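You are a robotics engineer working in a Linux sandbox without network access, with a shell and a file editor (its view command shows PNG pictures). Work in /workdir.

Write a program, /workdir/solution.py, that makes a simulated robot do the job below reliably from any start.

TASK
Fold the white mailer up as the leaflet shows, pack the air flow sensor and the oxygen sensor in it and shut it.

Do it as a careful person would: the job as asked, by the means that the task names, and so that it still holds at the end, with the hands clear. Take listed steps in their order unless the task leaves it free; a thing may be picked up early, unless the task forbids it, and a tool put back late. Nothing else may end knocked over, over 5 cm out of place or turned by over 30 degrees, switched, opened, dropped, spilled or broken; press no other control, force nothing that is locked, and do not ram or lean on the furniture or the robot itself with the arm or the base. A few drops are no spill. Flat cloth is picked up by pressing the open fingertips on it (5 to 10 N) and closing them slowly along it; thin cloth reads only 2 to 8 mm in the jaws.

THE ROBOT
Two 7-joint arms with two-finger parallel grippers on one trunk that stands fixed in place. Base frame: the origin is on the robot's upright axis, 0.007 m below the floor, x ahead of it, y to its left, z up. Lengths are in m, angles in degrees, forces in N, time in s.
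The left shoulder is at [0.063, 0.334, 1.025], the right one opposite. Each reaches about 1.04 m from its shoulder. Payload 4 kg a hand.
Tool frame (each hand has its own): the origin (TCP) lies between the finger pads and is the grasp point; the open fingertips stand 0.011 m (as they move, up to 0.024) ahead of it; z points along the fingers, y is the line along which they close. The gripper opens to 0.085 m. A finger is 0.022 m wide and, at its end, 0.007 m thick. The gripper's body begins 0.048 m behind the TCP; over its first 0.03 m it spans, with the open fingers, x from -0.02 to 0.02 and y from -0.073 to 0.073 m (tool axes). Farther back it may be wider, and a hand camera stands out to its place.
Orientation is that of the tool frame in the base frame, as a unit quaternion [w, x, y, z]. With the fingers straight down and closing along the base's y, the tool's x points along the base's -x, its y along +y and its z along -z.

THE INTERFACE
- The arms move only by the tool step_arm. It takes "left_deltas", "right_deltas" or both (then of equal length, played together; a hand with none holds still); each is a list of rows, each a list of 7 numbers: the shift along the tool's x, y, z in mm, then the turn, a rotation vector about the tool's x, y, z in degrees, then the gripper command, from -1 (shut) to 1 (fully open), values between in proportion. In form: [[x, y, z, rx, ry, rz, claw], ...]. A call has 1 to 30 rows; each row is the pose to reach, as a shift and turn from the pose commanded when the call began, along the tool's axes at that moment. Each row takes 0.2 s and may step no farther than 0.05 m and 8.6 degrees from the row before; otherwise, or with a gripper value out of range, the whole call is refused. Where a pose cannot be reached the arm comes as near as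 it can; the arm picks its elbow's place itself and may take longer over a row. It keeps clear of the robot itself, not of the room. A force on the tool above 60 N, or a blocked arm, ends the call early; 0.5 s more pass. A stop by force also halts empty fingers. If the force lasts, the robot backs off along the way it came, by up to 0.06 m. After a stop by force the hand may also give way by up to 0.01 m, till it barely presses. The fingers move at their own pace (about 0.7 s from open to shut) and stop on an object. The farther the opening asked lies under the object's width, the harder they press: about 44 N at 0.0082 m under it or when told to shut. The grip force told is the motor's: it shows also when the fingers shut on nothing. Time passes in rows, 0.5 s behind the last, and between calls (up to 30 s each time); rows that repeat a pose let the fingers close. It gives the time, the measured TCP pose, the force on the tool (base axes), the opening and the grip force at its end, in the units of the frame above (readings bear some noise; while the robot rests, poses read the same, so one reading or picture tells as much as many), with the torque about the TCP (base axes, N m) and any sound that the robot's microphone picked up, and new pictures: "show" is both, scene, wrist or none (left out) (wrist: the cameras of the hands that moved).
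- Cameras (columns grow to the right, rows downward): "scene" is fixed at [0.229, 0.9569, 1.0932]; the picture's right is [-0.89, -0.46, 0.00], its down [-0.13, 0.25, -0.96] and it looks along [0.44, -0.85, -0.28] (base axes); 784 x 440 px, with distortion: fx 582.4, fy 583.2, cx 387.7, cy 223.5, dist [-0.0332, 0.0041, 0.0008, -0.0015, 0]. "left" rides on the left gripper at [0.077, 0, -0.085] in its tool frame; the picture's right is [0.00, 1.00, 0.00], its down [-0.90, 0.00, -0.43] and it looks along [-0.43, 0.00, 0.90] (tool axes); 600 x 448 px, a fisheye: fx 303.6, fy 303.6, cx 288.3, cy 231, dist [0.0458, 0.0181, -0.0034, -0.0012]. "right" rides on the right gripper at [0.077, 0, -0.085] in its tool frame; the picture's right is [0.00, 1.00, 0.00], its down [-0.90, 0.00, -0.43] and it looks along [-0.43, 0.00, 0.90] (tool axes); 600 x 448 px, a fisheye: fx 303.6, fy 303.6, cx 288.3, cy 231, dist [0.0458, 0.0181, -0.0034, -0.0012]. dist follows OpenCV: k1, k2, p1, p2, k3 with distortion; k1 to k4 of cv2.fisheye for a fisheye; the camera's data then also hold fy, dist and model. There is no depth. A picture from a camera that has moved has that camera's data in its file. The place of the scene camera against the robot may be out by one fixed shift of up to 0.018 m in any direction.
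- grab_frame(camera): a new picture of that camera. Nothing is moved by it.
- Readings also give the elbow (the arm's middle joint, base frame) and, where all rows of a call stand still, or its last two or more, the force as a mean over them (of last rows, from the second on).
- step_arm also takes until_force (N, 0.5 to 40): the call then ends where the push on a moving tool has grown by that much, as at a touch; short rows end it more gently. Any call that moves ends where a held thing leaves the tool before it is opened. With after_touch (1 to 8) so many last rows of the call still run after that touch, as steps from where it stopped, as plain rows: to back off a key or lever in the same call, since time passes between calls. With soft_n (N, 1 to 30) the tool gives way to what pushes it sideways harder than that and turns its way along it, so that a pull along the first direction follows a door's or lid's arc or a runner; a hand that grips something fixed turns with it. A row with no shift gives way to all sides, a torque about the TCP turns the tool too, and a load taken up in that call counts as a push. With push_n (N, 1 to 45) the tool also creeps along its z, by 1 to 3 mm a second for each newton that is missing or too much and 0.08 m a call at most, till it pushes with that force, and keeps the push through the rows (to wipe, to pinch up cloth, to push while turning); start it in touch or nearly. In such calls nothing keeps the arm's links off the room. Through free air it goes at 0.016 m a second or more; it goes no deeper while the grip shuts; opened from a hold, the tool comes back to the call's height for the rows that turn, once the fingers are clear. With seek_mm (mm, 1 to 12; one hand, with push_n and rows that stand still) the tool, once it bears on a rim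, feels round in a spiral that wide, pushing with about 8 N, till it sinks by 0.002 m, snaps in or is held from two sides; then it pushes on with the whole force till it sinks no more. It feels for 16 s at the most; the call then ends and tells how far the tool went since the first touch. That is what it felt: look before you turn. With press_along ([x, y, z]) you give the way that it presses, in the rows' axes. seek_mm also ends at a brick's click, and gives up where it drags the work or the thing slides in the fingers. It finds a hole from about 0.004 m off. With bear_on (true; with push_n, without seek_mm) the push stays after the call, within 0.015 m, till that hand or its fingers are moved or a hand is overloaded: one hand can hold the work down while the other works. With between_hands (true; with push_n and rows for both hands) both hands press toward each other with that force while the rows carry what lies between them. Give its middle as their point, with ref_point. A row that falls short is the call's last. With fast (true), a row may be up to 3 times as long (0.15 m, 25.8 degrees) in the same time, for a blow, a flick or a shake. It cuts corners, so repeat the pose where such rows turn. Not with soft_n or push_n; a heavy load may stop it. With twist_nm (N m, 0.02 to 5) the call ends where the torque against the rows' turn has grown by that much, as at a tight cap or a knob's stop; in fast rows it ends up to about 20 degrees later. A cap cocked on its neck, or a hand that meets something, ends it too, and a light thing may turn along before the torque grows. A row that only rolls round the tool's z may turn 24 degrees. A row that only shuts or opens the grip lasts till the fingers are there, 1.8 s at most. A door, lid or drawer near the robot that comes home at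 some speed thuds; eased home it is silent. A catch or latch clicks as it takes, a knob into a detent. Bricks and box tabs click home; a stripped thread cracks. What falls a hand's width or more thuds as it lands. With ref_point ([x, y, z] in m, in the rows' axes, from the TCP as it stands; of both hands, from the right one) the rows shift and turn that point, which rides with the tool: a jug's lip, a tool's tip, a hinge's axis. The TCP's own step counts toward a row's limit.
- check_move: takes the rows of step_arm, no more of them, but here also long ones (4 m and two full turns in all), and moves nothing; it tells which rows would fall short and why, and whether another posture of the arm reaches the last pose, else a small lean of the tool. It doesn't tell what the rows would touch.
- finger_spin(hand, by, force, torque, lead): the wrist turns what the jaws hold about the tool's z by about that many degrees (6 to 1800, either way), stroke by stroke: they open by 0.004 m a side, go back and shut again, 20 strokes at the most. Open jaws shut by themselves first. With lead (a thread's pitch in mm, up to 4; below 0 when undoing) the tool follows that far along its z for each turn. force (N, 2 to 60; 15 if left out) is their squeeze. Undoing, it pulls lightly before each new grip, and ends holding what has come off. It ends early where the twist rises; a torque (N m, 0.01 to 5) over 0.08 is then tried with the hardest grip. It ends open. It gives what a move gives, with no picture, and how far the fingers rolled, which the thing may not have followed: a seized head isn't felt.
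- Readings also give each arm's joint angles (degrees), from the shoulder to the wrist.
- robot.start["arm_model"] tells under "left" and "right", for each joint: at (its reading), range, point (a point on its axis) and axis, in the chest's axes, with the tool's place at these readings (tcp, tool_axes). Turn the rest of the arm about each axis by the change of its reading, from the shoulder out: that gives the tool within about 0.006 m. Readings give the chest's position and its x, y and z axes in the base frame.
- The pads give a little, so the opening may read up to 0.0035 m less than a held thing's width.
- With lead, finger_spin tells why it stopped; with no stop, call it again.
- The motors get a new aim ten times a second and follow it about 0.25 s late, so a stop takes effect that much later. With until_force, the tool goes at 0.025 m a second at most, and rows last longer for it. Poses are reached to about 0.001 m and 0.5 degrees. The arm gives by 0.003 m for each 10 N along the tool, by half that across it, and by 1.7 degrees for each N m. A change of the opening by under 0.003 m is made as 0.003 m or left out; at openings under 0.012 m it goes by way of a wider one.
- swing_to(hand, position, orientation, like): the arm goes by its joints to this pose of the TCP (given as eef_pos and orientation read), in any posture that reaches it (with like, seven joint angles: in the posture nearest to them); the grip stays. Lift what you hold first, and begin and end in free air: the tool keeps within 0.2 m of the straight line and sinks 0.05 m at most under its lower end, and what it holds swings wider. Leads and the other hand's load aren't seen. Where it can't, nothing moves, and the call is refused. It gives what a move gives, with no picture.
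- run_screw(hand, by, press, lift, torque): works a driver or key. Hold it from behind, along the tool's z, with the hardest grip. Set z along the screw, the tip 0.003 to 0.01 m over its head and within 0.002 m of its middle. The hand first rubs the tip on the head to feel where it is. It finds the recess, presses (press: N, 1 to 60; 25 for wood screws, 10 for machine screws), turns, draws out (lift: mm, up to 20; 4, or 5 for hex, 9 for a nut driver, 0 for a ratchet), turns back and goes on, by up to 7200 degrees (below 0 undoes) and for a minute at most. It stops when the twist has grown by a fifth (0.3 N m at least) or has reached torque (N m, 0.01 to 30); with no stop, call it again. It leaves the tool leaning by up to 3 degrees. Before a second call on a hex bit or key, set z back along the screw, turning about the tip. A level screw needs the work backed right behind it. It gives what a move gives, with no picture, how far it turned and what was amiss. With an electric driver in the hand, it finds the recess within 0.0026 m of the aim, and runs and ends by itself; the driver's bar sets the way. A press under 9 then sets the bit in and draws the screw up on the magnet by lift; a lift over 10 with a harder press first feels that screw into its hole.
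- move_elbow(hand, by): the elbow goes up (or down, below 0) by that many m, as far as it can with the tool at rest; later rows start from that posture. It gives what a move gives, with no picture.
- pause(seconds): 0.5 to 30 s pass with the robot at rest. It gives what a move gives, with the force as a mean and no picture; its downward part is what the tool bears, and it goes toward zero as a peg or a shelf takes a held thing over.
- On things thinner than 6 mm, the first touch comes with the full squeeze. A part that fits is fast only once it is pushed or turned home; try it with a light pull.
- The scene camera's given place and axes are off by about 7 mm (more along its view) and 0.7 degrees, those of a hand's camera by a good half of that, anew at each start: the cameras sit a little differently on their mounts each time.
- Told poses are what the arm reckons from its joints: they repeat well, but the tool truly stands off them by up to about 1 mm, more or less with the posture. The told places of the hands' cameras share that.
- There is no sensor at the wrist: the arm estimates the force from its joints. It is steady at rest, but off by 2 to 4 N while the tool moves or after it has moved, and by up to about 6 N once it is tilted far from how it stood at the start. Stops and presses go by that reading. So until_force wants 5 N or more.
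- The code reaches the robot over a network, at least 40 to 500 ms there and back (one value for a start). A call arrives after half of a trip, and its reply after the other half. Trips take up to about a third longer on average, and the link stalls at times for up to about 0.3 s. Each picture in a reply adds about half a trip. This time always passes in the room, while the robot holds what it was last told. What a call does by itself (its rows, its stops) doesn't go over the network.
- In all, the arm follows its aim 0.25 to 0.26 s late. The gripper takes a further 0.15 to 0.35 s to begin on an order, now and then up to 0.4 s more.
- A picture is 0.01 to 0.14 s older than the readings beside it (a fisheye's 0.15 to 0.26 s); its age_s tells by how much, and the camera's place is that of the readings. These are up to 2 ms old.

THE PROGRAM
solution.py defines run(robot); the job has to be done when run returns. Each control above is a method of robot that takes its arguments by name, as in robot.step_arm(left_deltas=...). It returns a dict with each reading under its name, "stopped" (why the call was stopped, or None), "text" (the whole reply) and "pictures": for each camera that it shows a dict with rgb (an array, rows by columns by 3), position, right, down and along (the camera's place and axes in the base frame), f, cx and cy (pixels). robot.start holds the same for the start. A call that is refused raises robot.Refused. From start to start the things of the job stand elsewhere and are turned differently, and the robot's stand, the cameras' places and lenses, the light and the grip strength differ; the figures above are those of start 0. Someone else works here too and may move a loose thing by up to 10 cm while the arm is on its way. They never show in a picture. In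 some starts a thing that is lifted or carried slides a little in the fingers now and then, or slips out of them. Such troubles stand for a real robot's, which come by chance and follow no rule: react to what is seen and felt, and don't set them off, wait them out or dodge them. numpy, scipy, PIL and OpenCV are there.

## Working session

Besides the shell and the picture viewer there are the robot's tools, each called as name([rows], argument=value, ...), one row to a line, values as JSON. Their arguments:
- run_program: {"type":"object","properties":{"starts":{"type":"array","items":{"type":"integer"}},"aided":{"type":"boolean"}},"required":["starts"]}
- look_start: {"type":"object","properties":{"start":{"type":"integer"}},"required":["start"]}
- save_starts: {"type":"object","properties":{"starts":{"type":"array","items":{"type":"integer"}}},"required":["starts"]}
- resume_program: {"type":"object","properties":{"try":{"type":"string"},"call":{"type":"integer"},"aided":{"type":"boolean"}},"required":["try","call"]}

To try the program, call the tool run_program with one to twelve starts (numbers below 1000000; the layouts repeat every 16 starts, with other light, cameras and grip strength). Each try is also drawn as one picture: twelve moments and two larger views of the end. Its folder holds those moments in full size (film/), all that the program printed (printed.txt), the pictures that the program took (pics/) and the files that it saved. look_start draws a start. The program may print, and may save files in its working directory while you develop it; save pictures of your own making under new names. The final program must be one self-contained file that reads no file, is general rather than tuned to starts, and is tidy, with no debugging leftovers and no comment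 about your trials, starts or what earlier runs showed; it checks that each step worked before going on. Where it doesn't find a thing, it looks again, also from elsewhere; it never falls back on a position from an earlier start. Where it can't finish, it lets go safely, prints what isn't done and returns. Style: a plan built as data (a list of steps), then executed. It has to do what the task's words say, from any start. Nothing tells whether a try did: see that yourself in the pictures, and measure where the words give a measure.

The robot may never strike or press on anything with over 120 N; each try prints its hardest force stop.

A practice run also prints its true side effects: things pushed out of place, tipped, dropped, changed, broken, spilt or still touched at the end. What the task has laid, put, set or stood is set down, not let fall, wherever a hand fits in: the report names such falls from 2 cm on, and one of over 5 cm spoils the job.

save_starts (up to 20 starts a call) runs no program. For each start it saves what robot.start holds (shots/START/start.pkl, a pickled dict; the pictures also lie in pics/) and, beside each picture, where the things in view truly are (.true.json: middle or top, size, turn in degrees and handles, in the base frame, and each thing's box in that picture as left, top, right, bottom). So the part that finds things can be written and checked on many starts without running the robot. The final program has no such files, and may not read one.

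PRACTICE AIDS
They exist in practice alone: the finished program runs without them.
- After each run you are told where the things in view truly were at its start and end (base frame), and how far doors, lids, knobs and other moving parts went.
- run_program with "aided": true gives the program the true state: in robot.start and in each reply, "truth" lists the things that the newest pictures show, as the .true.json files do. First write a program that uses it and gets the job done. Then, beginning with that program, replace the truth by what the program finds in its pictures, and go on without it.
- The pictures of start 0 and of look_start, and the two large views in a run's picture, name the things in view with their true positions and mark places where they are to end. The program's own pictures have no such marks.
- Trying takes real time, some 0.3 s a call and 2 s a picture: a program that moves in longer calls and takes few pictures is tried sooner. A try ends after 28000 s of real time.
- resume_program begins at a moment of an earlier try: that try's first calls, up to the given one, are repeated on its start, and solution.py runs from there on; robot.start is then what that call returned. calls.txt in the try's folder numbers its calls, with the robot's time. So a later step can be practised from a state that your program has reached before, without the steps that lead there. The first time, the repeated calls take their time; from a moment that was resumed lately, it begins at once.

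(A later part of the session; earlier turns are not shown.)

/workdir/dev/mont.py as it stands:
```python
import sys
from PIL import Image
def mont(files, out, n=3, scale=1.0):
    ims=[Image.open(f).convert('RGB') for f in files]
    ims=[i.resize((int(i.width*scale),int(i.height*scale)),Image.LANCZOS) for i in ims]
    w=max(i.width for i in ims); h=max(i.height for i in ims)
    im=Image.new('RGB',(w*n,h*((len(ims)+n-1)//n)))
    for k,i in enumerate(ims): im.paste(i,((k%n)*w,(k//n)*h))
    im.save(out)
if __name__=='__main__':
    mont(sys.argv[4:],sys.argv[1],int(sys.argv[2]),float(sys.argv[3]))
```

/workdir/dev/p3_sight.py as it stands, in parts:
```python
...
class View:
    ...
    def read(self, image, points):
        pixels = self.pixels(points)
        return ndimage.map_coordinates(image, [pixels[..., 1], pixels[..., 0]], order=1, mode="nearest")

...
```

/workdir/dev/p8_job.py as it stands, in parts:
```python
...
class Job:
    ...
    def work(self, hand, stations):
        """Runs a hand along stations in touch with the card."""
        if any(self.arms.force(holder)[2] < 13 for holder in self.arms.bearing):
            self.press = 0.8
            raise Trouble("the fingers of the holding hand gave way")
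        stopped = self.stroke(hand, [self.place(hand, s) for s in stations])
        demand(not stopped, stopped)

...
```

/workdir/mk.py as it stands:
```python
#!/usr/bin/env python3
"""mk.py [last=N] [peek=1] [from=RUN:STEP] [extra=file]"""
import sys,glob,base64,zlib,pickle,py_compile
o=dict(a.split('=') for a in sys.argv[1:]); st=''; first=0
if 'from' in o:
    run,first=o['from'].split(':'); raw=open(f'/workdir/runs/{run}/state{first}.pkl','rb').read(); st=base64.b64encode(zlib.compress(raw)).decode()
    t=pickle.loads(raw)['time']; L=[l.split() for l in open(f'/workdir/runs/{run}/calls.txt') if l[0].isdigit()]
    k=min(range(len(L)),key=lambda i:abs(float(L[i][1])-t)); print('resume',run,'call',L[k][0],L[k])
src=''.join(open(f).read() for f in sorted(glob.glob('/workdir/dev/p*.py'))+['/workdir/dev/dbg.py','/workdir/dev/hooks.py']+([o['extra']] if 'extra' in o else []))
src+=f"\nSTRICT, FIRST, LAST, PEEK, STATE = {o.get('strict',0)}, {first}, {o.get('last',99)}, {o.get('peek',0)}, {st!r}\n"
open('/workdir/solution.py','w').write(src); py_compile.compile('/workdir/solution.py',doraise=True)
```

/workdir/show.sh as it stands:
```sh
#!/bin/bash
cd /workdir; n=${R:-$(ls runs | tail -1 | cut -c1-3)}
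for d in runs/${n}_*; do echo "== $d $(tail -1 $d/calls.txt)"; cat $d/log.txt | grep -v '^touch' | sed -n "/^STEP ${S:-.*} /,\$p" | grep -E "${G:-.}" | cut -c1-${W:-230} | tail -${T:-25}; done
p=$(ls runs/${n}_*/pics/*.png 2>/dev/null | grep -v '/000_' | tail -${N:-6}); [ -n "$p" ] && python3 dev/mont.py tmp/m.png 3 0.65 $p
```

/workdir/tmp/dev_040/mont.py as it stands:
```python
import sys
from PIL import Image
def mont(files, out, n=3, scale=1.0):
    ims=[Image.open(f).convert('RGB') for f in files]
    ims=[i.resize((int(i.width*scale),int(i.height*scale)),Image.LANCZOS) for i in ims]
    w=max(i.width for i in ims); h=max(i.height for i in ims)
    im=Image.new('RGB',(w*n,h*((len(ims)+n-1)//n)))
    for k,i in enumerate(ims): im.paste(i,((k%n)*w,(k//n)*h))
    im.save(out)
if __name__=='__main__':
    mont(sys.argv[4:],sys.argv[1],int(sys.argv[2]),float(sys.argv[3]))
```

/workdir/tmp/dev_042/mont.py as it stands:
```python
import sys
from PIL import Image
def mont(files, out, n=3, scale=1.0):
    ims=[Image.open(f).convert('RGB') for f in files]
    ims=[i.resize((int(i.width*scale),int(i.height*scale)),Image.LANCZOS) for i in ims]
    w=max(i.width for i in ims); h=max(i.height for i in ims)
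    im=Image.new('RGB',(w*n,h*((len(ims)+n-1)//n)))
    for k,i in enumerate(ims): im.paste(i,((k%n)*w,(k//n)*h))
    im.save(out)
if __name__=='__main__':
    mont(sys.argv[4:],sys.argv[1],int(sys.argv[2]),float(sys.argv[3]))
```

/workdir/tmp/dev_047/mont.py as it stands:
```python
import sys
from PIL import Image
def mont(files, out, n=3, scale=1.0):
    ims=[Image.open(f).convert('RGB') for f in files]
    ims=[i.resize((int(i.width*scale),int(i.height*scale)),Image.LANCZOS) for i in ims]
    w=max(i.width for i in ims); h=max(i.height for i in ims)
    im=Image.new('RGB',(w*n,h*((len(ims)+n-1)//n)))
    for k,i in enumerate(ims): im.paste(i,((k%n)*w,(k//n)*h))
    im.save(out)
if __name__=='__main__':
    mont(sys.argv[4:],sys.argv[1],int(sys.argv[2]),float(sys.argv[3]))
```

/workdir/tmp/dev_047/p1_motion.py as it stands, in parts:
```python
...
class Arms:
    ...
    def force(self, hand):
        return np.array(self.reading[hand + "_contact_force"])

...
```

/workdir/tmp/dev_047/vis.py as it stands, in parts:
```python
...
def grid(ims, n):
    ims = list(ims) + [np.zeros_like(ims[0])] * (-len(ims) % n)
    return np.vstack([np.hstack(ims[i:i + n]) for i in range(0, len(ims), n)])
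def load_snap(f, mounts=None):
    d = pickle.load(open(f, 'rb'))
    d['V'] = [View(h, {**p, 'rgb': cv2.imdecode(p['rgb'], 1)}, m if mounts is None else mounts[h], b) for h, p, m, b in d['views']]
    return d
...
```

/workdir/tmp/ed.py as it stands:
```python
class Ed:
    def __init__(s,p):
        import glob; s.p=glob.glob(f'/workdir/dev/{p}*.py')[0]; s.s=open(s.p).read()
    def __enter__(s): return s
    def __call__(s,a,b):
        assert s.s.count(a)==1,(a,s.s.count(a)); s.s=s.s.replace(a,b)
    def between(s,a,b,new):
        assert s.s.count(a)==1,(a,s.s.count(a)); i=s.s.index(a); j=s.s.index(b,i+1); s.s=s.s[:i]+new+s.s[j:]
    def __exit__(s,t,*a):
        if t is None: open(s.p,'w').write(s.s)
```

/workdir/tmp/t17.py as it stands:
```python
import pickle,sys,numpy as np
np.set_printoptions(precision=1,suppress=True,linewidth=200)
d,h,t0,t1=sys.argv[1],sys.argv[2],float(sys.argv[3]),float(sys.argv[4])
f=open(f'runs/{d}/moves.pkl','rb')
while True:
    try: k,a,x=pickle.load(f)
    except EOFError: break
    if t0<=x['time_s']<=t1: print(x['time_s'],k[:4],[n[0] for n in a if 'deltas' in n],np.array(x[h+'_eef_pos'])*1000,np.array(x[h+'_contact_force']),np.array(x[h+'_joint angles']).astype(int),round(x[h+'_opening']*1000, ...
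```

```bash
cd /workdir; for d in runs/04[0-7]_*; do grep -A1 'peek drawn' $d/log.txt | grep -v '^--' | sed -E 's/.*(L\[[^]]*\]).*box \[[^]]* ([0-9.]+) ?\].* t[0-9]+ (.*)/\1 \2 \3/; s/.*look.*err (\[[^]]*\]) [^ ]* (F=[^ ]* B=[^ ]*).*/=> \1 \2/' | paste - - | head -3 | sed "s|^|${d#runs/} |"; done | sed -E 's/ (lid|Ro|wL|wR|tuck|Lo|Li|Lt|Ri|Rt)=-?[0-9]//g' | cut -c1-170
```

```text
040_start0 L[ 1.4 -1.4  4.6] 748.7 F=90 eLF=81 eRF=85 eLB=88 eRB=82	=> [ 0.5 -0.6  0.2] F=90 B=90
040_start1 L[2.8 0.6 8.3] 751.1 F=91 eLF=82 eRF=84 eLB=85 eRB=83	=> [ 0.5 -1.  -0.2] F=91 B=79
040_start1 L[ 2.3 -0.9 11.3] 751. F=87 B=89 eLF=82 eRF=84 eLB=90 eRB=83	=> [ 0.5 -1.1 -0.5] F=87 B=90
040_start2 L[-0.1 -0.7  7.3] 744.6 F=91 eLF=84 eRF=83 eLB=88 eRB=84	=> [-0.6 -0.8 -1.5] F=91 B=88
040_start4 L[0.6 0.7 5.1] 744.2 F=91 eLF=81 eRF=84 eLB=90 eRB=84	=> [ 0.6  0.1 -0.8] F=91 B=89
040_start5 L[-0.6 -3.5  2.9] 750.9 F=88 eLF=78 eRF=86 eLB=78 eRB=84	=> [-0.   0.   0.2] F=87 B=88
040_start6 L[-3.  -2.1  2.8] 746.7 F=90 eLF=83 eRF=83 eLB=88 eRB=80	=> [ 1.  -1.4 -0.6] F=88 B=83
040_start6 L[-2.9 -3.2  9.2] 746.8 F=90 B=90 eLF=82 eRF=83 eLB=91 eRB=81	=> [ 0.7 -1.1 -0.6] F=89 B=89
040_start7 L[-1.4  3.4  7.5] 749.9 F=89 eLF=83 eRF=84 eLB=89 eRB=85	=> [0.5 0.2 0.3] F=88 B=88
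042_start10 L[-0.8  0.8  6.8] 749.1 F=89 eLF=83 eRF=83 eLB=89 eRB=83	=> [ 0.3 -0.4 -0.7] F=88 B=89
042_start12 L[ 2.2 -0.3  7.1] 743.7 F=87 eLF=87 eRF=85 eLB=87 eRB=82	=> [ 0.6 -0.8 -0.4] F=88 B=80
042_start12 L[ 3.8 -0.1 11.7] 743.7 F=91 B=90 eLF=85 eRF=85 eLB=93 eRB=82	=> [ 0.6 -1.1 -0.4] F=91 B=91
042_start12 L[ 2.6 -1.1 14.4] 743.9 F=89 B=88 eLF=83 eRF=85 eLB=92 eRB=82	=> [ 0.7 -0.6 -0.5] F=90 B=89
042_start13 L[ 1.2 -1.4  7.1] 733. F=89 eLF=84 eRF=84 eLB=89 eRB=84	=> [ 0.9  0.2 -0. ] F=88 B=87
042_start14 L[ 2.8 -0.6  2.2] 734.2 F=87 eLF=84 eRF=85 eLB=87 eRB=85	=> [ 0.3 -0.4  0.1] F=87 B=85
042_start15 L[0.6 0.4 5.8] 734.5 F=90 eLF=82 eRF=86 eLB=85 eRB=84	=> [ 0.6 -0.3 -0.9] F=90 B=80
042_start15 L[ 0.2 -3.8 11.2] 734.7 F=90 B=91 eLF=85 eRF=86 eLB=91 eRB=84	=> [ 0.7  0.7 -0.7] F=89 B=91
042_start3 L[ 1.9 -4.2  4.5] 745.6 F=90 B=89 eLF=83 eRF=86 eLB=88 eRB=85	=> [ 0.1 -0.1 -0.7] F=90 B=89
042_start3 L[ 4.3 -2.2 20.5] 745.7 F=85 B=86 eLF=89 eRF=86 eLB=89 eRB=850106	=> [ 0.3 -0.2 -0.6] F=84 B=86
042_start3 L[ 1.3 -4.  20.2] 745.8 F=82 eLF=89 eRF=86 eLB=89 eRB=850205	    step_arm 520.6 stopped in row 3 (left hand): the held thing left the tool; the commanded pose 
042_start5 L[ 0.5 -3.6  2.8] 751. F=88 eLF=82 eRF=87 eLB=84 eRB=82	=> [ 0.3 -0.4  0.3] F=88 B=91
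042_start8 L[-3.  -1.3 10.2] 736.1 F=88 B=88 eLF=82 eRF=84 eLB=89 eRB=83	=> [ 0.2 -0.3 -0.1] F=88 B=88
042_start9 L[-0.9  1.5  7.5] 744.5 F=86 eLF=86 eRF=85 eLB=88 eRB=84	=> [ 0.1 -0.9 -0. ] F=85 B=85
042_start9 L[-2.2 -0.1 10. ] 744.2 F=92 B=93 eLF=82 eRF=85 eLB=89 eRB=84	=> [ 0.2 -0.4 -0.1] F=91 B=92
042_start9 L[-2.2  0.6 14.9] 744.5 F=89 B=90 eLF=80 eRF=85 eLB=88 eRB=84	=> [ 0.1 -1.1 -0.1] F=88 B=90
043_start3 L[ 3.4 -3.3  1.9] 745.8 F=87 eLF=82 eRF=86 eLB=88 eRB=85	=> [ 0.2 -0.1 -0.7] F=87 B=89
044_start16 L[2.6 0.8 3.5] 748.7 F=90 eLF=82 eRF=85 eLB=87 eRB=84	=> [ 1.4  0.6 -0.3] F=88 B=83
044_start16 L[3.3 0.  9.4] 749.1 F=89 B=89 eLF=81 eRF=85 eLB=91 eRB=84	=> [ 1.5 -0.9 -1.9] F=90 B=90
044_start17 L[ 1.4 -0.3  5.7] 751. F=88 eLF=84 eRF=83 eLB=89 eRB=86	=> [ 1.5 -1.3  0.5] F=88 B=88(+2)
044_start18 L[-0.8  1.   9.3] 744.4 F=89 eLF=84 eRF=85 eLB=89 eRB=84	=> [ 1.1 -0.1  0.3] F=88 B=86
044_start19 L[1.7 0.1 7. ] 745.9 F=90 eLF=82 eRF=84 eLB=91 eRB=86	=> [-0.1 -0.3 -0.8] F=89 B=89
044_start21 L[ 1.6 -1.   5.2] 751.1 F=90 eLF=83 eRF=86 eLB=87 eRB=83	=> [ 0.4  0.4 -1.4] F=90 B=87
044_start22 L[ 0.7 -0.9  6. ] 746.8 F=89 eLF=84 eRF=85 eLB=87 eRB=83	=> [ 0.2  0.5 -0.4] F=89 B=86
044_start23 L[-2.6 -2.6  5.9] 749.8 F=90 eLF=83 eRF=86 eLB=92 eRB=84	=> [ 0.2  1.  -1.1] F=90 B=91
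044_start23 L[-1.2 -3.  12.2] 749.7 F=88 B=88 eLF=88 eRF=86 eLB=96 eRB=84	=> [ 0.4  1.1 -0.9] F=87 B=88
044_start24 L[ 1.8 -2.1  2.9] 736. F=90 eLF=80 eRF=82 eLB=84 eRB=80	=> [ 0.3  0.7 -0.2] F=90 B=78
044_start24 L[ 3.3 -1.5 10.1] 736.2 F=89 B=90 eLF=74 eRF=82 eLB=84 eRB=81	=> [ 0.1  0.7 -0.6] F=89 B=90
044_start24 L[ 2.7 -2.5 10.2] 736.7 F=89 B=88 eLF=84 eRF=82 eLB=89 eRB=8145	=> [ 0.6 -0.2 -1.1] F=89 B=89
044_start25 L[ 3.1 -1.8  7.7] 744.5 F=89 eLF=80 eRF=85 eLB=88 eRB=85	=> [ 0.2  0.2 -0.6] F=89 B=84
044_start25 L[ 2.2 -3.3 11.9] 745.6 F=88 B=90 eLF=82 eRF=85 eLB=95 eRB=85	=> [ 0.8 -1.5 -2.9] F=88 B=90
044_start26 L[-1.9  2.5  2. ] 749. F=89 eLF=79 eRF=83 eLB=86 eRB=83	=> [ 0.3  0.9 -0.9] F=89 B=82
044_start26 L[1.4 2.9 9.8] 749.1 F=90 B=90 eLF=79 eRF=83 eLB=91 eRB=83	=> [ 0.2  0.4 -1.6] F=89 B=90
044_start27 L[ 1.6 -0.2  4.3] 742.8 F=88 eLF=82 eRF=85 eLB=89 eRB=83	=> [ 1.   0.7 -0.4] F=88 B=89
046_start24 L[ 4.7 -2.3  8.5] 736. F=91 eLF=80 eRF=82 eLB=85 eRB=80	=> [ 0.3  0.8 -0.3] F=91 B=83
046_start24 L[ 1.7 -2.8 10.4] 736.7 F=88 B=89 eLF=79 eRF=82 eLB=87 eRB=81	=> [ 0.4  0.7 -0.6] F=88 B=89
047_start29 L[0.1 0.5 9. ] 733.2 F=90 eLF=86 eRF=89 eLB=92 eRB=86	=> [-0.2 -0.8 -1.1] F=90 B=88
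047_start30 L[ 0.2 -2.1  3.9] 734.1 B=88 eLF=82 eRF=88 eLB=91 eRB=84	=> [ 0.5  1.  -0.3] F=77 B=88
047_start30 L[-2.  -1.4  3.3] 734.1 B=89 eLF=82 eRF=88 eLB=96 eRB=84	=> [ 0.6  0.9 -0.4] F=80 B=90
047_start30 L[-0.8  0.8  4.8] 734. B=87 eLF=78 eRF=88 eLB=90 eRB=84	=> [ 0.7  0.7 -0.4] F=80 B=87
047_start31 L[-2.6 -6.3  9.9] 734.5 F=85 eLF=79 eRF=86 eLB=89 eRB=87	=> [ 0.5 -0.1 -0.3] F=85 B=91
047_start31 L[-2.4 -5.1 12.8] 735.6 F=87 B=89 eLF=78 eRF=86 eLB=90 eRB=87	=> [ 0.7 -1.3 -2. ] F=87 B=90
047_start32 L[ 1.9 -1.4 11.3] 748.8 F=92 eLF=88 eRF=89 eLB=96 eRB=86	=> [ 0.2 -0.4 -0.7] F=92 B=91
047_start32 L[ 0.9 -1.3 12.8] 748.6 F=87 B=87 eLF=86 eRF=89 eLB=91 eRB=86	=> [ 0.3 -0.7 -0.7] F=87 B=87
047_start33 L[-0.1 -1.1 11.7] 750.9 F=91 eLF=86 eRF=87 eLB=94 eRB=88	=> [0.1 1.1 0.5] F=91 B=90
047_start33 L[-3.3 -2.4  9.4] 751.1 F=87 B=86 eLF=86 eRF=87 eLB=93 eRB=88	=> [-0.2  1.2  0.5] F=86 B=86
047_start34 L[2.6 0.5 9.3] 744.1 eLF=75 eRF=88 eLB=83 eRB=88	=> [-0.2  0.3 -0.5] F=91 B=91
047_start35 L[ 2.1  2.4 12.9] 745.7 F=92 eLF=85 eRF=88 eLB=93 eRB=86	=> [ 0.7 -0.9 -1.3] F=92 B=88
047_start35 L[ 0.8  0.1 15. ] 745.7 F=89 B=89 eLF=86 eRF=88 eLB=97 eRB=86	=> [ 0.6 -0.9 -1.3] F=88 B=89
047_start36 L[ 3.3 -2.6  9.8] 744.5 F=90 eLF=86 eRF=88 eLB=94 eRB=86	=> [-0.   0.5 -0.3] F=89 B=89
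047_start37 L[ 1.5 -0.5 11.3] 750.9 F=92 eLF=84 eRF=86 eLB=91 eRB=86	=> [ 1.3 -0.9 -0.5] F=92 B=86
047_start37 L[ 2.9 -3.3 10.8] 751.1 F=90 B=90 eLF=84 eRF=86 eLB=95 eRB=86	=> [ 0.9 -1.1 -0.5] F=89 B=91
047_start38 L[-1.1 -1.9  9.5] 746.7 F=89 eLF=87 eRF=87 eLB=95 eRB=86	=> [ 0.4 -0.9 -0.7] F=89 B=91
047_start39 L[ 1.2 -0.4 11.6] 749.8 F=91 eLF=84 eRF=88 eLB=92 eRB=84	=> [ 0.2 -0.7 -0.3] F=90 B=87
```

```bash
cd /workdir; cat > tmp/t20.py <<'E'
import sys
exec(open('/workdir/dev/vis.py').read())
ims=[]
for f in sys.argv[1:]:
    d=load_snap(f); ims+=[np.clip(v.lens['rgb'][...,::-1]*1.2,0,255).astype(np.uint8) for v in d['V']]
cv2.imwrite('tmp/m.png', grid(ims,2))
E
python3 tmp/t20.py runs/050_start30/v001.pkl runs/049_start39/v004.pkl
```

```text
(no output)
```

View /workdir/tmp/m.png

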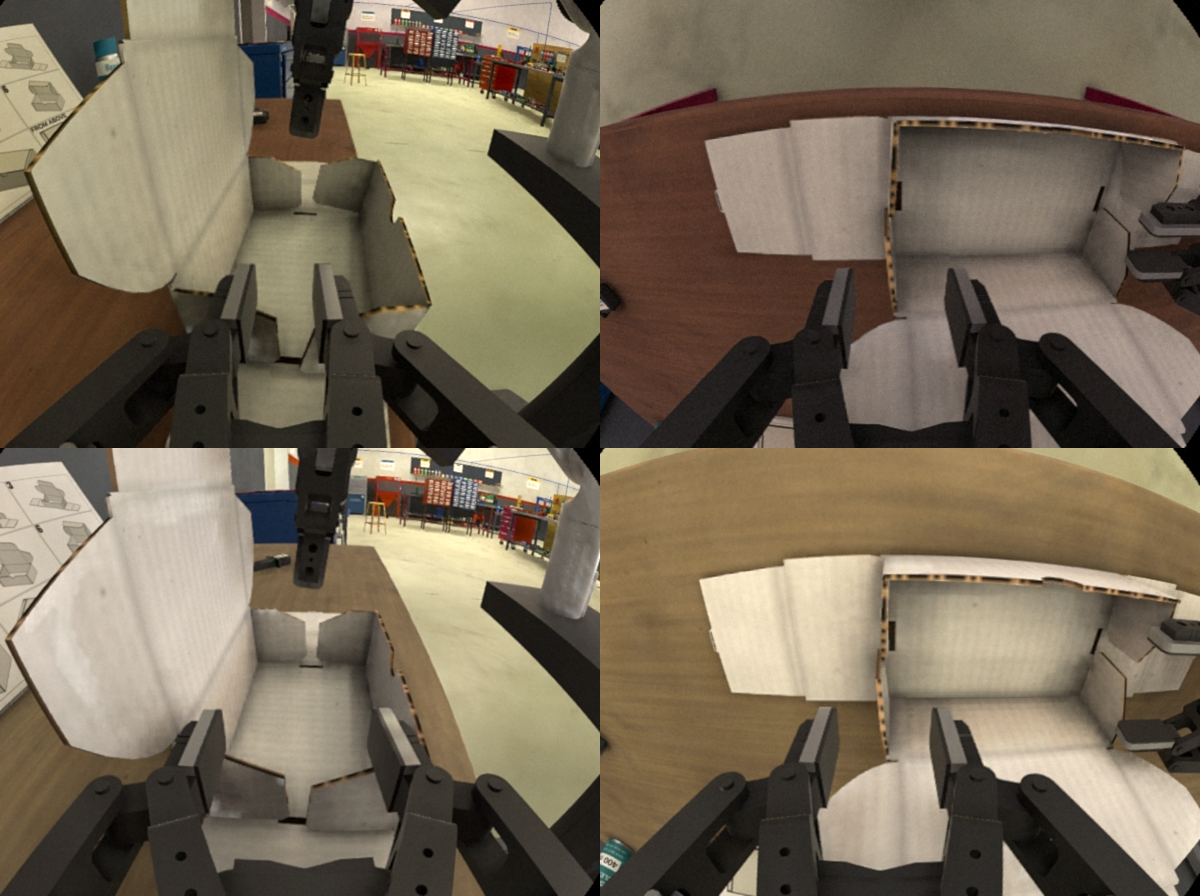

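```bash
cd /workdir; python3 tmp/t20.py runs/050_start30/v018.pkl runs/050_start30/v029.pkl; head -12 runs/050_start30/log.txt | cut -c1-200; python3 tmp/t17.py 050_start30 left 575 605; python3 tmp/t17.py 049_start39 left 375 400
```

```text
STEP 13 roll the left side over its ears t=429.6
  peek drawn #1 t=441.0 L[0.6 0.4 0. ] R[ 0.4  0.5 -0.5] box [557.5   0.7 734.1] -89.8 t0 B=89 eLF=79 eRF=88 eLB=91 eRB=84 lid=1
  look 0.89 #2 box [558.4   2.2 733.8] -90.2 err [ 0.8  1.  -0.4] -0.4 F=79 B=90 eLF=79 eLB=88 Lo=-3? Li=4? eRF=89(-2) eRB=90
  look 0.90 #3 box [558.    1.8 733.8] -90.2 err [ 0.5  0.5 -0.1] -0.5 F=79? B=79? tuck=4? eLF=78 eLB=86(-1) Li=3(+3) eRF=89 eRB=85
  peek drawn #4 t=470.8 L[-1.3 -2.1  3.1] R[ 0.6  0.8 -0.6] box [557.8   1.1 734. ] -89.9 t0 B=87 eLF=79 eRF=88 eLB=90 eRB=84 lid=1
  look 0.88 #5 box [558.8   3.2 733.8] -90.4 err [ 0.8  1.1 -0.3] -0.4 F=80 B=87 eLF=78 eLB=87 Lo=-3? Li=4? eRF=89(-1) eRB=92(+1)
  look 0.89 #6 box [558.3   2.9 733.8] -90.4 err [ 0.3  0.5 -0.2] -0.4 F=80? B=79? tuck=4? eLF=78 eLB=86(-2) Li=3(+3) eRF=88 eRB=85
  peek drawn #7 t=500.7 L[-1.5 -1.6  5.2] R[ 0.4 -0.3 -0.7] box [557.9   2.2 734. ] -90.1 t0 B=87 eLF=78 eRF=88 eLB=89 eRB=84 Ro=1 lid=1 wL=1
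  look 0.89 #8 box [558.8   4.4 733.8] -90.4 err [ 0.5  0.9 -0.4] -0.2 F=80 B=88 eLF=78 eLB=88 eRF=88(-2) eRB=91
  look 0.89 #9 box [558.5   4.  733.8] -90.4 err [ 0.5  0.5 -0.2] -0.4 F=80? B=79? tuck=4? eLF=77 eLB=86(-2) eRF=88 eRB=84
  peek drawn #10 t=529.7 L[-2.1 -3.   5.4] R[ 0.1 -0.3  1.2] box [558.1   3.4 734.1] -90.0 t0 B=89 eLF=78 eRF=88 eLB=94 eRB=84 Ro=1 lid=1 wL=1
  look 0.88 #11 box [559.2   5.5 733.8] -90.4 err [ 0.8  0.5 -0.4] -0.3 F=80 B=90 eLF=78 eLB=88 Li=4? eRF=89(-1) eRB=92(+1)
576.6 step ['r'] [557.7 226.3 916.2] [-1.4 -2.3 -3.8] [-51  70 -73  89  11  54  84] 85.2 0.0 
580.2 step ['r'] [557.7 226.7 916.1] [-0.4 -1.3 -2.7] [-51  70 -73  89  11  54  84] 85.2 0.0 
581.5 paus [] [557.7 226.6 916.1] [-0.3 -1.3 -2.7] [-51  70 -73  89  11  54  84] 85.2 0.1 {'seconds': 0.5}
587.8 step ['r'] [557.7 226.8 916.1] [ 1.  -1.8 -2.4] [-51  70 -73  89  11  54  84] 85.2 0.1 
590.2 step ['l'] [559.8  89.6 830.4] [ 0.6 -0.4 -0.9] [-46 101 -75  95  11  31  99] 77.2 0.0 
592.6 step ['l'] [559.4  93.7 799.9] [-1.1 -2.2  3.8] [-46 105 -74  93  12  33 102] 59.2 0.1 
593.8 paus [] [559.5  93.7 799.9] [-1.2 -2.2  3.8] [-46 105 -74  93  12  33 102] 59.2 0.1 {'seconds': 0.5}
598.4 step ['r'] [559.7  93.9 799.9] [-0.9 -1.9  3.9] [-46 105 -74  93  12  33 102] 59.2 0.0 
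600.6 step ['l'] [557.6 226.9 915.7] [-1.3 -1.3 -3. ] [-51  70 -73  88  11  55  84] 85.2 0.1 
601.8 paus [] [557.5 226.6 915.4] [-0.9 -1.2 -3.3] [-51  70 -73  88  11  55  84] 85.2 0.0 {'seconds': 0.5}
375.8 step ['l'] [550.8  84.8 845.3] [-0.4  3.1 -0.2] [-46 102 -79  97  18  31  92] 77.2 0.1 
387.6 step ['l'] [550.   89.1 818.1] [-0.5  0.2 11.8] [-47 105 -78  95  19  33  94] 61.2 0.1 
388.6 paus [] [550.   89.1 818.1] [-0.5  0.2 11.9] [-47 105 -78  95  19  33  94] 61.2 0.1 {'seconds': 0.5}
391.8 step ['r'] [550.   89.2 818.1] [-0.4  0.1 11.9] [-47 105 -78  95  19  33  94] 61.2 0.1 
393.7 step ['l'] [550.7 227.1 931.8] [ 0.  -0.3 -1.7] [-52  72 -79  89  18  57  78] 84.6 0.0 
394.8 paus [] [550.9 226.9 931.5] [-0.2 -0.4 -1.3] [-52  72 -79  89  18  57  78] 84.6 0.0 {'seconds': 0.5}
397.3 step ['r'] [550.9 226.8 931.7] [-1.3 -0.7 -0.9] [-52  72 -79  89  18  57  78] 84.6 0.1 
```

View /workdir/tmp/m.png

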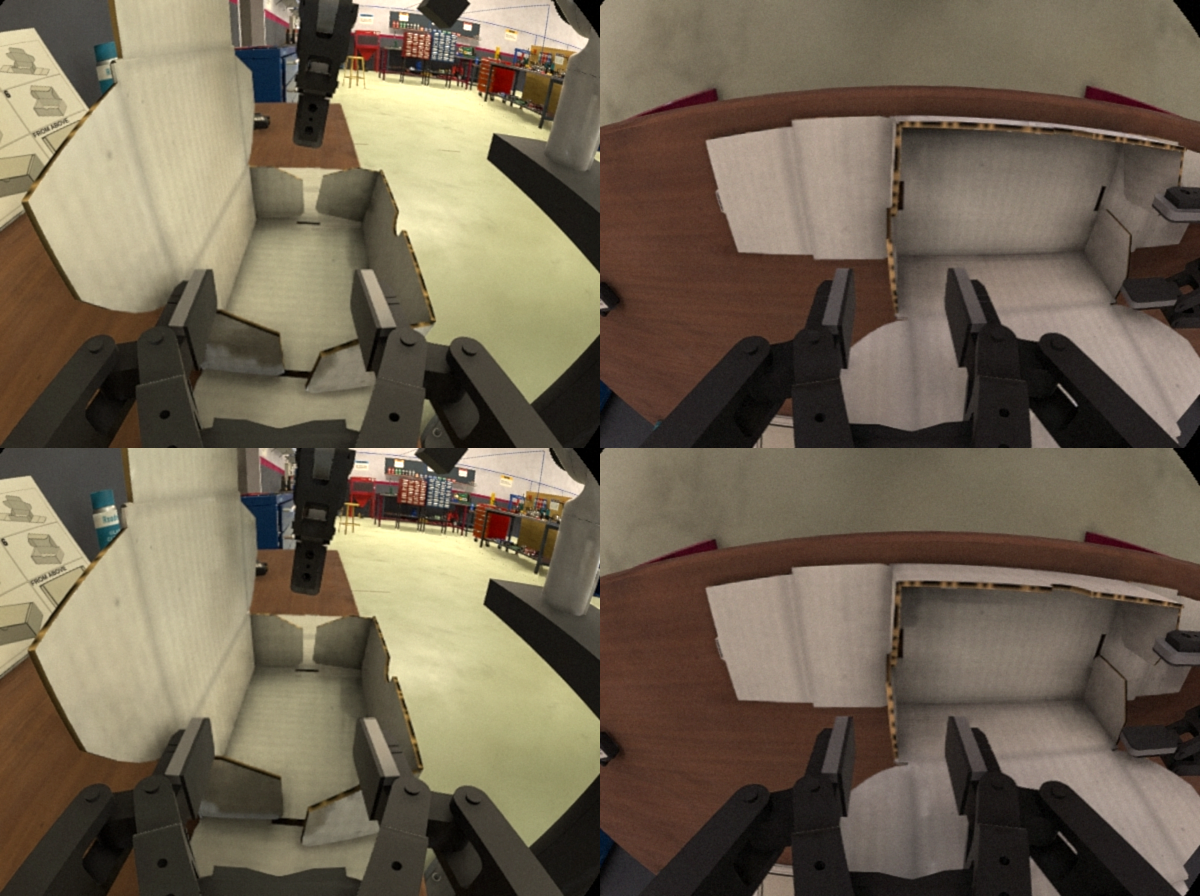

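```bash
cd /workdir; cat > tmp/e7.py <<'E'
exec(open('/workdir/tmp/ed.py').read())
with Ed('p8') as r:
    r('''        aim = np.array([88.0, 88.0])
        for _ in range(4):
''','''        aim, height = np.array([88.0, 88.0]), 53.0
        for _ in range(5):
''')
    r("53 - (front + back) / 7 * s","height - (front + back) / 7 * s")
    r('''            self.work("left", path + path[-1:])
''','''            unloaded = self.arms.force("left")[2]
            self.work("left", path + path[-1:])
            if front + back < 30:
                height -= np.clip((12 + unloaded - self.arms.force("left")[2]) / 2.5, 0, 3)
''')
E
python3 tmp/e7.py; ./mk.py from=047_start30:13 last=14 strict=1
```

```text
resume 047_start30 call 205 ['205', '429.6', 's', 'pause']
```

resume_program(try="047_start30", call=205, aided=true)

```text
start 30: the program ran to its end; ended at 678 s after 137 calls; force stops 0; side effects: none; picture: runs/051_start30/film.png
truly, at the start (base frame, m): white mailer middle [0.642, -0.181, 0.734], turned 31.0 degrees; air flow sensor middle [0.74, -0.378, 0.742], turned 105.0 degrees; white mailer inside top [0.64, -0.177, 0.736], turned 31.0 degrees; oxygen sensor middle [0.703, 0.193, 0.744], turned -160.0 degrees; white mailer tuck flap middle [0.52, 0.02, 0.734], turned to -0.0 degrees (shut 90.0, open 0.0); white mailer lid middle [0.559, -0.045, 0.734], turned to -0.0 degrees (shut 90.0, open 0.0); white mailer left lid wing middle [0.479, -0.093, 0.734], turned to 0.0 degrees (shut 90.0, open 0.0); white mailer right lid wing middle [0.638, 0.004, 0.734], turned to 0.0 degrees (shut 90.0, open 0.0); white mailer back wall middle [0.6, -0.112, 0.734], turned to -0.0 degrees (shut 90.0, open 0.0); white mailer left back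 ear middle [0.514, -0.167, 0.734], turned to 0.0 degrees (shut 90.0, open 0.0); white mailer right back ear middle [0.688, -0.06, 0.734], turned to 0.0 degrees (shut 90.0, open 0.0)
truly, at the end (base frame, m): white mailer middle [0.559, 0.005, 0.734], turned -90.0 degrees; air flow sensor middle [0.677, -0.438, 0.742], turned 106.0 degrees; white mailer inside top [0.563, 0.005, 0.736], turned -90.0 degrees; white mailer left lid wing middle [0.612, 0.098, 0.843], turned to -1.2 degrees (shut 90.0, open 0.0); white mailer right lid wing middle [0.613, -0.088, 0.843], turned to 0.3 degrees (shut 90.0, open 0.0); white mailer left wall top middle [0.558, 0.085, 0.792], turned to 88.2 degrees (shut 90.0, open 0.0); white mailer right wall top middle [0.559, -0.075, 0.792], turned to 91.8 degrees (shut 90.0, open 0.0); white mailer left outer wall middle [0.558, 0.088, 0.764], turned to 89.5 degrees (shut 90.0, open 0.0); white mailer right outer wall middle [0.56, -0.079, 0.764], turned to 89.5 degrees (shut 90.0, open 0.0); white mailer left inner wall middle [0.558, 0.081, 0.764], turned to 91.1 degrees (shut 90.0, open 0.0); white mailer left back ear middle [0.588, 0.085, 0.762], turned to 89.4 degrees (shut 90.0, open 0.0); white mailer left front ear middle [0.529, 0.085, 0.762], turned to 89.4 degrees (shut 90.0, open 0.0); white mailer right inner wall middle [0.559, -0.072, 0.764], turned to 87.5 degrees (shut 90.0, open 0.0); white mailer right front ear middle [0.53, -0.076, 0.762], turned to 89.4 degrees (shut 90.0, open 0.0); white mailer right back ear middle [0.589, -0.075, 0.762], turned to 89.4 degrees (shut 90.0, open 0.0); white mailer tuck flap middle [0.613, 0.005, 0.917], turned to 0.7 degrees (shut 90.0, open 0.0)
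truly, parts that move: white mailer tuck flap turns from 90 (shut) to 0 (open) degrees: -0 at the start, -0 to 0.7 on the way, 0.7 at the end; white mailer lid turns from 90 (shut) to 0 (open) degrees: -0 at the start, -0 to 1 on the way, 0.1 at the end; white mailer left lid wing turns from 90 (shut) to 0 (open) degrees: 0 at the start, -1.3 to 1.3 on the way, -1.2 at the end; white mailer right lid wing turns from 90 (shut) to 0 (open) degrees: 0 at the start, 0 to 0.3 on the way, 0.3 at the end; white mailer back wall turns from 90 (shut) to 0 (open) degrees: -0 at the start, -0 to 88.9 on the way, 88.9 at the end; white mailer left back ear turns from 90 (shut) to 0 (open) degrees: 0 at the start, 0 to 91.2 on the way, 89.4 at the end; white mailer right back ear turns from 90 (shut) to 0 (open) degrees: 0 at the start, 0 to 90.7 on the way, 89.4 at the end; white mailer right inner wall turns from 90 (shut) to 0 (open) degrees: 0.2 at the start, 0.2 to 108.7 on the way, 87.5 at the end
```

```bash
cd /workdir; T=40 W=200 ./show.sh
```

```text
== runs/051_start30 342 677.5 s grab_frame
STEP 13 roll the left side over its ears t=429.6
  peek drawn #0 t=440.1 L[-1.5 -3.3  1.8] R[0.5 1.  0.2] box [557.4   0.8 734.1] -89.8 t0 B=88 eLF=81 eRF=88 eLB=91 eRB=84 lid=1
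  look 0.88 #1 box [558.1   1.9 733.8] -90.1 err [ 0.6  0.9 -0.4] -0.3 F=78 B=89 eLF=79 eLB=88 Li=3? eRF=88(-2) eRB=90
  look 0.89 #2 box [557.7   1.7 733.8] -90.1 err [ 0.3  0.7 -0.1] -0.3 F=78? B=79? tuck=3? eLF=79(-1) eLB=86(-2) eRF=88 eRB=85
  peek drawn #2 t=469.3 L[-1.9 -2.   5. ] R[1.2 0.  0.1] box [557.5   0.9 734.1] -89.8 t0 B=88 eLF=78 eRF=88 eLB=91 eRB=84 lid=1
  look 0.89 #3 box [558.5   3.2 733.8] -90.2 err [ 0.9  1.1 -0.4] -0.3 F=80 B=89 eLF=78 eLB=88 Lo=-3? Li=4? eRF=90 eRB=90
  look 0.89 #4 box [558.1   2.9 733.8] -90.2 err [ 0.4  0.6 -0.3] -0.4 F=80? B=79? tuck=4? eLF=78 eLB=86(-1) Li=3(+3) eRF=88 eRB=85
  peek drawn #4 t=496.9 L[-2.3 -1.8  7.3] R[ 0.7 -0.8  0.1] box [557.8   2.1 734.1] -89.8 t0 B=88 eLF=74 eRF=88 eLB=91 eRB=84 lid=1 wL=1
  look 0.89 #5 box [559.3   4.6 733.8] -90.5 err [ 0.8  0.8 -0.4] -0.4 F=87 B=89 eLF=74 eLB=88 Li=4? eRF=90 eRB=91
  peek bent #5 t=518.6 L[ 0.6  0.6 -2. ] R[ 0.7 -0.7 -0.3] box [557.7   3.5 734.1] -89.5 t0 F=87 B=88 eLF=149 eRF=90 eLB=87 eRB=90 wL=1
  look 0.87 #6 box [558.9   5.  733.8] -90.5 err [ 0.4  0.9 -0.4] -0.4 F=87 B=89 eLF=89 eLB=88 Lo=-3? Li=5? eRF=92(+2) eRB=91(+1)
  glance 0.56 #7 box [558.6   3.2 733.8] -90.5 err [ 0.3 -1.1 -1.1] -0.0 F=87 B=91(+2) eLF=88? eLB=89? Lo=36 Lt=6(-2) Li=10(+3) wL=-4(-3) eRF=92(+2) eRB=92(+2) wR=5(+4)
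    step_arm 577.4 heard: click
  look 0.80 #8 box [556.9   4.6 733.8] -90.1 err [-1.4  0.3 -0.2] 0.4 F=90? B=90? lid=-4? tuck=4(+4) eLF=90 eLB=90 Lo=90 Lt=90(+2) Li=90(-1) wL=-3(-2) eRF=90(+2) eRB=85
STEP 14 roll the right side over its ears t=596.7
  glance 0.59 #9 box [559.6   3.2 733.8] -89.5 err [ 0.4 -1.3 -2.2] 0.1 F=90(+2) B=90(+2) tuck=3? eLF=90 eLB=90 Lo=90 Lt=90(+1) Li=90(-2) eRF=90(+2) eRB=92? Ro=40(+5) Rt=7(-1) Ri=5(-3)
    step_arm 657.6 heard: click
  look 0.81 #10 box [558.6   5.6 733.8] -89.7 err [-0.3  0.8 -0.2] -0.3 F=90? B=90? tuck=3(+3) eLF=90 eLB=90 Lo=90 Lt=90(+2) Li=90(-1) eRF=90 eRB=90 Ro=90 Rt=90(-2) Ri=90(+2)
ALL DONE 676.8
```

```bash
cd /workdir; ./mk.py; rm -rf tmp/dev_052; cp -r dev tmp/dev_052; df -h . | tail -1
```

```text
/dev/vda        252G  4.5G   77G   6% /
```

run_program(starts=[40,41,42,43,44,45,46,47,48,49,50,28], aided=true)

```text
start 40: the program ran to its end; ended at 947 s after 440 calls; force stops 0; side effects: none; picture: runs/052_start40/film.png
truly, at the start (base frame, m): white mailer middle [0.555, 0.162, 0.736], turned -109.0 degrees; air flow sensor middle [0.602, -0.17, 0.744], turned -92.0 degrees; white mailer inside top [0.559, 0.161, 0.738], turned -109.0 degrees; oxygen sensor middle [0.673, 0.428, 0.746], turned -34.0 degrees; white mailer right inner wall middle [0.498, -0.005, 0.736], turned to -0.0 degrees (shut 90.0, open 0.0); white mailer right wall top middle [0.508, 0.025, 0.736], turned to -0.0 degrees (shut 90.0, open 0.0); white mailer right back ear middle [0.597, 0.039, 0.736], turned to 0.0 degrees (shut 90.0, open 0.0); white mailer right outer wall middle [0.519, 0.056, 0.736], turned to -0.0 degrees (shut 90.0, open 0.0); white mailer right lid wing middle [0.676,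 0.022, 0.736], turned to 0.0 degrees (shut 90.0, open 0.0); white mailer right front ear middle [0.447, 0.091, 0.736], turned to -0.0 degrees (shut 90.0, open 0.0); white mailer left front ear middle [0.514, 0.284, 0.736], turned to -0.0 degrees (shut 90.0, open 0.0); white mailer left inner wall middle [0.613, 0.328, 0.736], turned to -0.0 degrees (shut 90.0, open 0.0); white mailer left wall top middle [0.603, 0.299, 0.736], turned to -0.0 degrees (shut 90.0, open 0.0); white mailer left outer wall middle [0.592, 0.268, 0.736], turned to -0.0 degrees (shut 90.0, open 0.0); white mailer back wall middle [0.632, 0.135, 0.736], turned to -0.0 degrees (shut 90.0, open 0.0); white mailer lid middle [0.706, 0.11, 0.736], turned to -0.0 degrees (shut 90.0, open 0.0)
truly, at the end (base frame, m): white mailer right wall top middle [0.549, -0.084, 0.794], turned to 90.2 degrees (shut 90.0, open 0.0); white mailer left wall top middle [0.546, 0.076, 0.794], turned to 93.0 degrees (shut 90.0, open 0.0); white mailer right outer wall middle [0.549, -0.087, 0.766], turned to 89.5 degrees (shut 90.0, open 0.0); white mailer right inner wall middle [0.549, -0.08, 0.766], turned to 89.1 degrees (shut 90.0, open 0.0); white mailer left outer wall middle [0.546, 0.08, 0.766], turned to 89.5 degrees (shut 90.0, open 0.0); white mailer right lid wing middle [0.55, -0.073, 0.771], turned to 96.9 degrees (shut 90.0, open 0.0); white mailer left inner wall middle [0.546, 0.072, 0.766], turned to 86.3 degrees (shut 90.0, open 0.0); white mailer left lid wing middle [0.548, 0.065, 0.771], turned to 98.3 degrees (shut 90.0, open 0.0); white mailer lid middle [0.548, -0.004, 0.792], turned to 91.5 degrees (shut 90.0, open 0.0); white mailer back wall middle [0.599, -0.003, 0.765], turned to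 91.1 degrees (shut 90.0, open 0.0); white mailer front wall middle [0.496, -0.005, 0.765], turned to 89.3 degrees (shut 90.0, open 0.0); leaflet middle [0.944, 0.222, 0.867], turned -80.0 degrees
truly, parts that move: white mailer right inner wall turns from 90 (shut) to 0 (open) degrees: -0 at the start, -0 to 106.2 on the way, 89.1 at the end; white mailer right wall top turns from 90 (shut) to 0 (open) degrees: -0 at the start, -0.2 to 99.1 on the way, 90.2 at the end; white mailer right back ear turns from 90 (shut) to 0 (open) degrees: 0 at the start, -1.4 to 146.8 on the way, 89.5 at the end; white mailer right outer wall turns from 90 (shut) to 0 (open) degrees: -0 at the start, -0 to 90.4 on the way, 89.5 at the end; white mailer right lid wing turns from 90 (shut) to 0 (open) degrees: 0 at the start, -1.4 to 163 on the way, 96.9 at the end; white mailer right front ear turns from 90 (shut) to 0 (open) degrees: -0 at the start, -3.2 to 147.4 on the way, 89.4 at the end; white mailer left front ear turns from 90 (shut) to 0 (open) degrees: -0 at the start, -3.2 to 156 on the way, 89.4 at the end; white mailer left inner wall turns from 90 (shut) to 0 (open) degrees: -0 at the start, -0 to 106 on the way, 86.3 at the end
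Trouble in the step 'pack the oxygen sensor': the oxygen sensor slipped out of the fingers

start 41: the program ran to its end; ended at 922 s after 491 calls; force stops 0; side effects: none; picture: runs/052_start41/film.png
truly, at the start (base frame, m): white mailer middle [0.604, -0.086, 0.744], turned -96.0 degrees; air flow sensor middle [0.765, -0.347, 0.752], turned -22.0 degrees; white mailer inside top [0.608, -0.086, 0.746], turned -96.0 degrees; oxygen sensor middle [0.649, 0.308, 0.754], turned 1.0 degrees; white mailer right wall top middle [0.589, -0.23, 0.744], turned to -0.0 degrees (shut 90.0, open 0.0); white mailer right inner wall middle [0.586, -0.261, 0.744], turned to -0.0 degrees (shut 90.0, open 0.0); white mailer right front ear middle [0.515, -0.18, 0.744], turned to -0.0 degrees (shut 90.0, open 0.0); white mailer right outer wall middle [0.592, -0.198, 0.744], turned to -0.0 degrees (shut 90.0, open 0.0); white mailer right back ear middle [0.672, -0.196, 0.744], turned to 0.0 degrees (shut 90.0, open 0.0); white mailer front wall middle [0.524, -0.078, 0.744], turned to 0.0 degrees (shut 90.0, open 0.0); white mailer back wall middle [0.684, -0.094, 0.744], turned to -0.0 degrees (shut 90.0, open 0.0); white mailer right lid wing middle [0.753, -0.195, 0.744], turned to 0.0 degrees (shut 90.0, open 0.0); white mailer left inner wall middle [0.622, 0.089, 0.744], turned to -0.0 degrees (shut 90.0, open 0.0); white mailer left front ear middle [0.536, 0.024, 0.744], turned to -0.0 degrees (shut 90.0, open 0.0); white mailer lid middle [0.763, -0.103, 0.744], turned to -0.0 degrees (shut 90.0, open 0.0); white mailer left wall top middle [0.619, 0.058, 0.744], turned to -0.0 degrees (shut 90.0, open 0.0)
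truly, at the end (base frame, m): white mailer left wall top middle [0.557, 0.083, 0.803], turned to 85.2 degrees (shut 90.0, open 0.0); white mailer right wall top middle [0.559, -0.077, 0.803], turned to 88.9 degrees (shut 90.0, open 0.0); white mailer left outer wall middle [0.557, 0.087, 0.774], turned to 89.5 degrees (shut 90.0, open 0.0); white mailer right outer wall middle [0.559, -0.081, 0.774], turned to 89.5 degrees (shut 90.0, open 0.0); white mailer left inner wall middle [0.557, 0.079, 0.775], turned to 94.1 degrees (shut 90.0, open 0.0); white mailer right inner wall middle [0.559, -0.073, 0.774], turned to 90.4 degrees (shut 90.0, open 0.0); white mailer right lid wing middle [0.56, -0.067, 0.779], turned to 96.5 degrees (shut 90.0, open 0.0); white mailer lid middle [0.558, 0.003, 0.8], turned to 91.5 degrees (shut 90.0, open 0.0); white mailer back wall middle [0.609, 0.004, 0.774], turned to 91.1 degrees (shut 90.0, open 0.0); white mailer front wall middle [0.506, 0.002, 0.773], turned to 89.3 degrees (shut 90.0, open 0.0); leaflet middle [0.95, 0.101, 0.876], turned -81.0 degrees
truly, parts that move: white mailer right wall top turns from 90 (shut) to 0 (open) degrees: -0 at the start, -0.1 to 99.2 on the way, 88.9 at the end; white mailer right inner wall turns from 90 (shut) to 0 (open) degrees: -0 at the start, -0 to 110 on the way, 90.4 at the end; white mailer right front ear turns from 90 (shut) to 0 (open) degrees: -0 at the start, -0.1 to 149 on the way, 89.4 at the end; white mailer right outer wall turns from 90 (shut) to 0 (open) degrees: -0 at the start, -0 to 90.4 on the way, 89.5 at the end; white mailer right back ear turns from 90 (shut) to 0 (open) degrees: 0 at the start, -1.4 to 144.6 on the way, 89.4 at the end; white mailer front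 wall turns from 90 (shut) to 0 (open) degrees: 0 at the start, 0 to 134.1 on the way, 89.3 at the end; white mailer back wall turns from 90 (shut) to 0 (open) degrees: -0 at the start, -0 to 91.1 on the way, 91.1 at the end; white mailer right lid wing turns from 90 (shut) to 0 (open) degrees: 0 at the start, 0 to 168.1 on the way, 96.5 at the end
Trouble in the step 'move the air flow sensor out of the way': the fingers landed on the air flow sensor
Trouble in the step 'raise the lid off the bench': the fingers of the holding hand gave way
Trouble in the step 'raise the lid off the bench': the fingers of the holding hand gave way
Trouble in the step 'raise the lid off the bench': the fingers of the holding hand gave way

start 42: the program ran to its end; ended at 903 s after 424 calls; force stops 0; side effects: none; picture: runs/052_start42/film.png
truly, at the start (base frame, m): white mailer middle [0.7, -0.111, 0.749], turned 112.0 degrees; air flow sensor middle [0.7, -0.383, 0.757], turned -119.0 degrees; white mailer inside top [0.696, -0.112, 0.75], turned 112.0 degrees; oxygen sensor middle [0.653, 0.222, 0.758], turned 70.0 degrees; white mailer right inner wall middle [0.633, 0.052, 0.749], turned to -0.0 degrees (shut 90.0, open 0.0); white mailer left lid wing middle [0.588, -0.258, 0.749], turned to 0.0 degrees (shut 90.0, open 0.0); white mailer right wall top middle [0.645, 0.023, 0.749], turned to -0.0 degrees (shut 90.0, open 0.0); white mailer tuck flap middle [0.483, -0.2, 0.749], turned to -0.0 degrees (shut 90.0, open 0.0); white mailer right outer wall middle [0.657, -0.007, 0.749], turned to -0.0 degrees (shut 90.0, open 0.0); white mailer right back ear middle [0.588, -0.046, 0.749], turned to 0.0 degrees (shut 90.0, open 0.0); white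 mailer lid middle [0.552, -0.172, 0.749], turned to -0.0 degrees (shut 90.0, open 0.0); white mailer left back ear middle [0.666, -0.236, 0.749], turned to 0.0 degrees (shut 90.0, open 0.0); white mailer right lid wing middle [0.517, -0.086, 0.749], turned to 0.0 degrees (shut 90.0, open 0.0); white mailer right front ear middle [0.734, 0.014, 0.749], turned to -0.0 degrees (shut 90.0, open 0.0); white mailer back wall middle [0.625, -0.142, 0.749], turned to -0.0 degrees (shut 90.0, open 0.0); white mailer left wall top middle [0.755, -0.245, 0.749], turned to -0.0 degrees (shut 90.0, open 0.0)
truly, at the end (base frame, m): white mailer left wall top middle [0.549, 0.081, 0.807], turned to 88.6 degrees (shut 90.0, open 0.0); white mailer right wall top middle [0.552, -0.079, 0.807], turned to 92.6 degrees (shut 90.0, open 0.0); white mailer left outer wall middle [0.549, 0.084, 0.778], turned to 89.5 degrees (shut 90.0, open 0.0); white mailer right outer wall middle [0.552, -0.083, 0.778], turned to 89.5 degrees (shut 90.0, open 0.0); white mailer left inner wall middle [0.549, 0.077, 0.779], turned to 90.7 degrees (shut 90.0, open 0.0); white mailer right inner wall middle [0.552, -0.076, 0.778], turned to 86.7 degrees (shut 90.0, open 0.0); white mailer right lid wing middle [0.553, -0.069, 0.784], turned to 96.6 degrees (shut 90.0, open 0.0); white mailer lid middle [0.551, 0.001, 0.805], turned to 91.5 degrees (shut 90.0, open 0.0); white mailer back wall middle [0.602, 0.002, 0.778], turned to 91.1 degrees (shut 90.0, open 0.0); white mailer front wall middle [0.499, 0.0, 0.777], turned to 89.3 degrees (shut 90.0, open 0.0)
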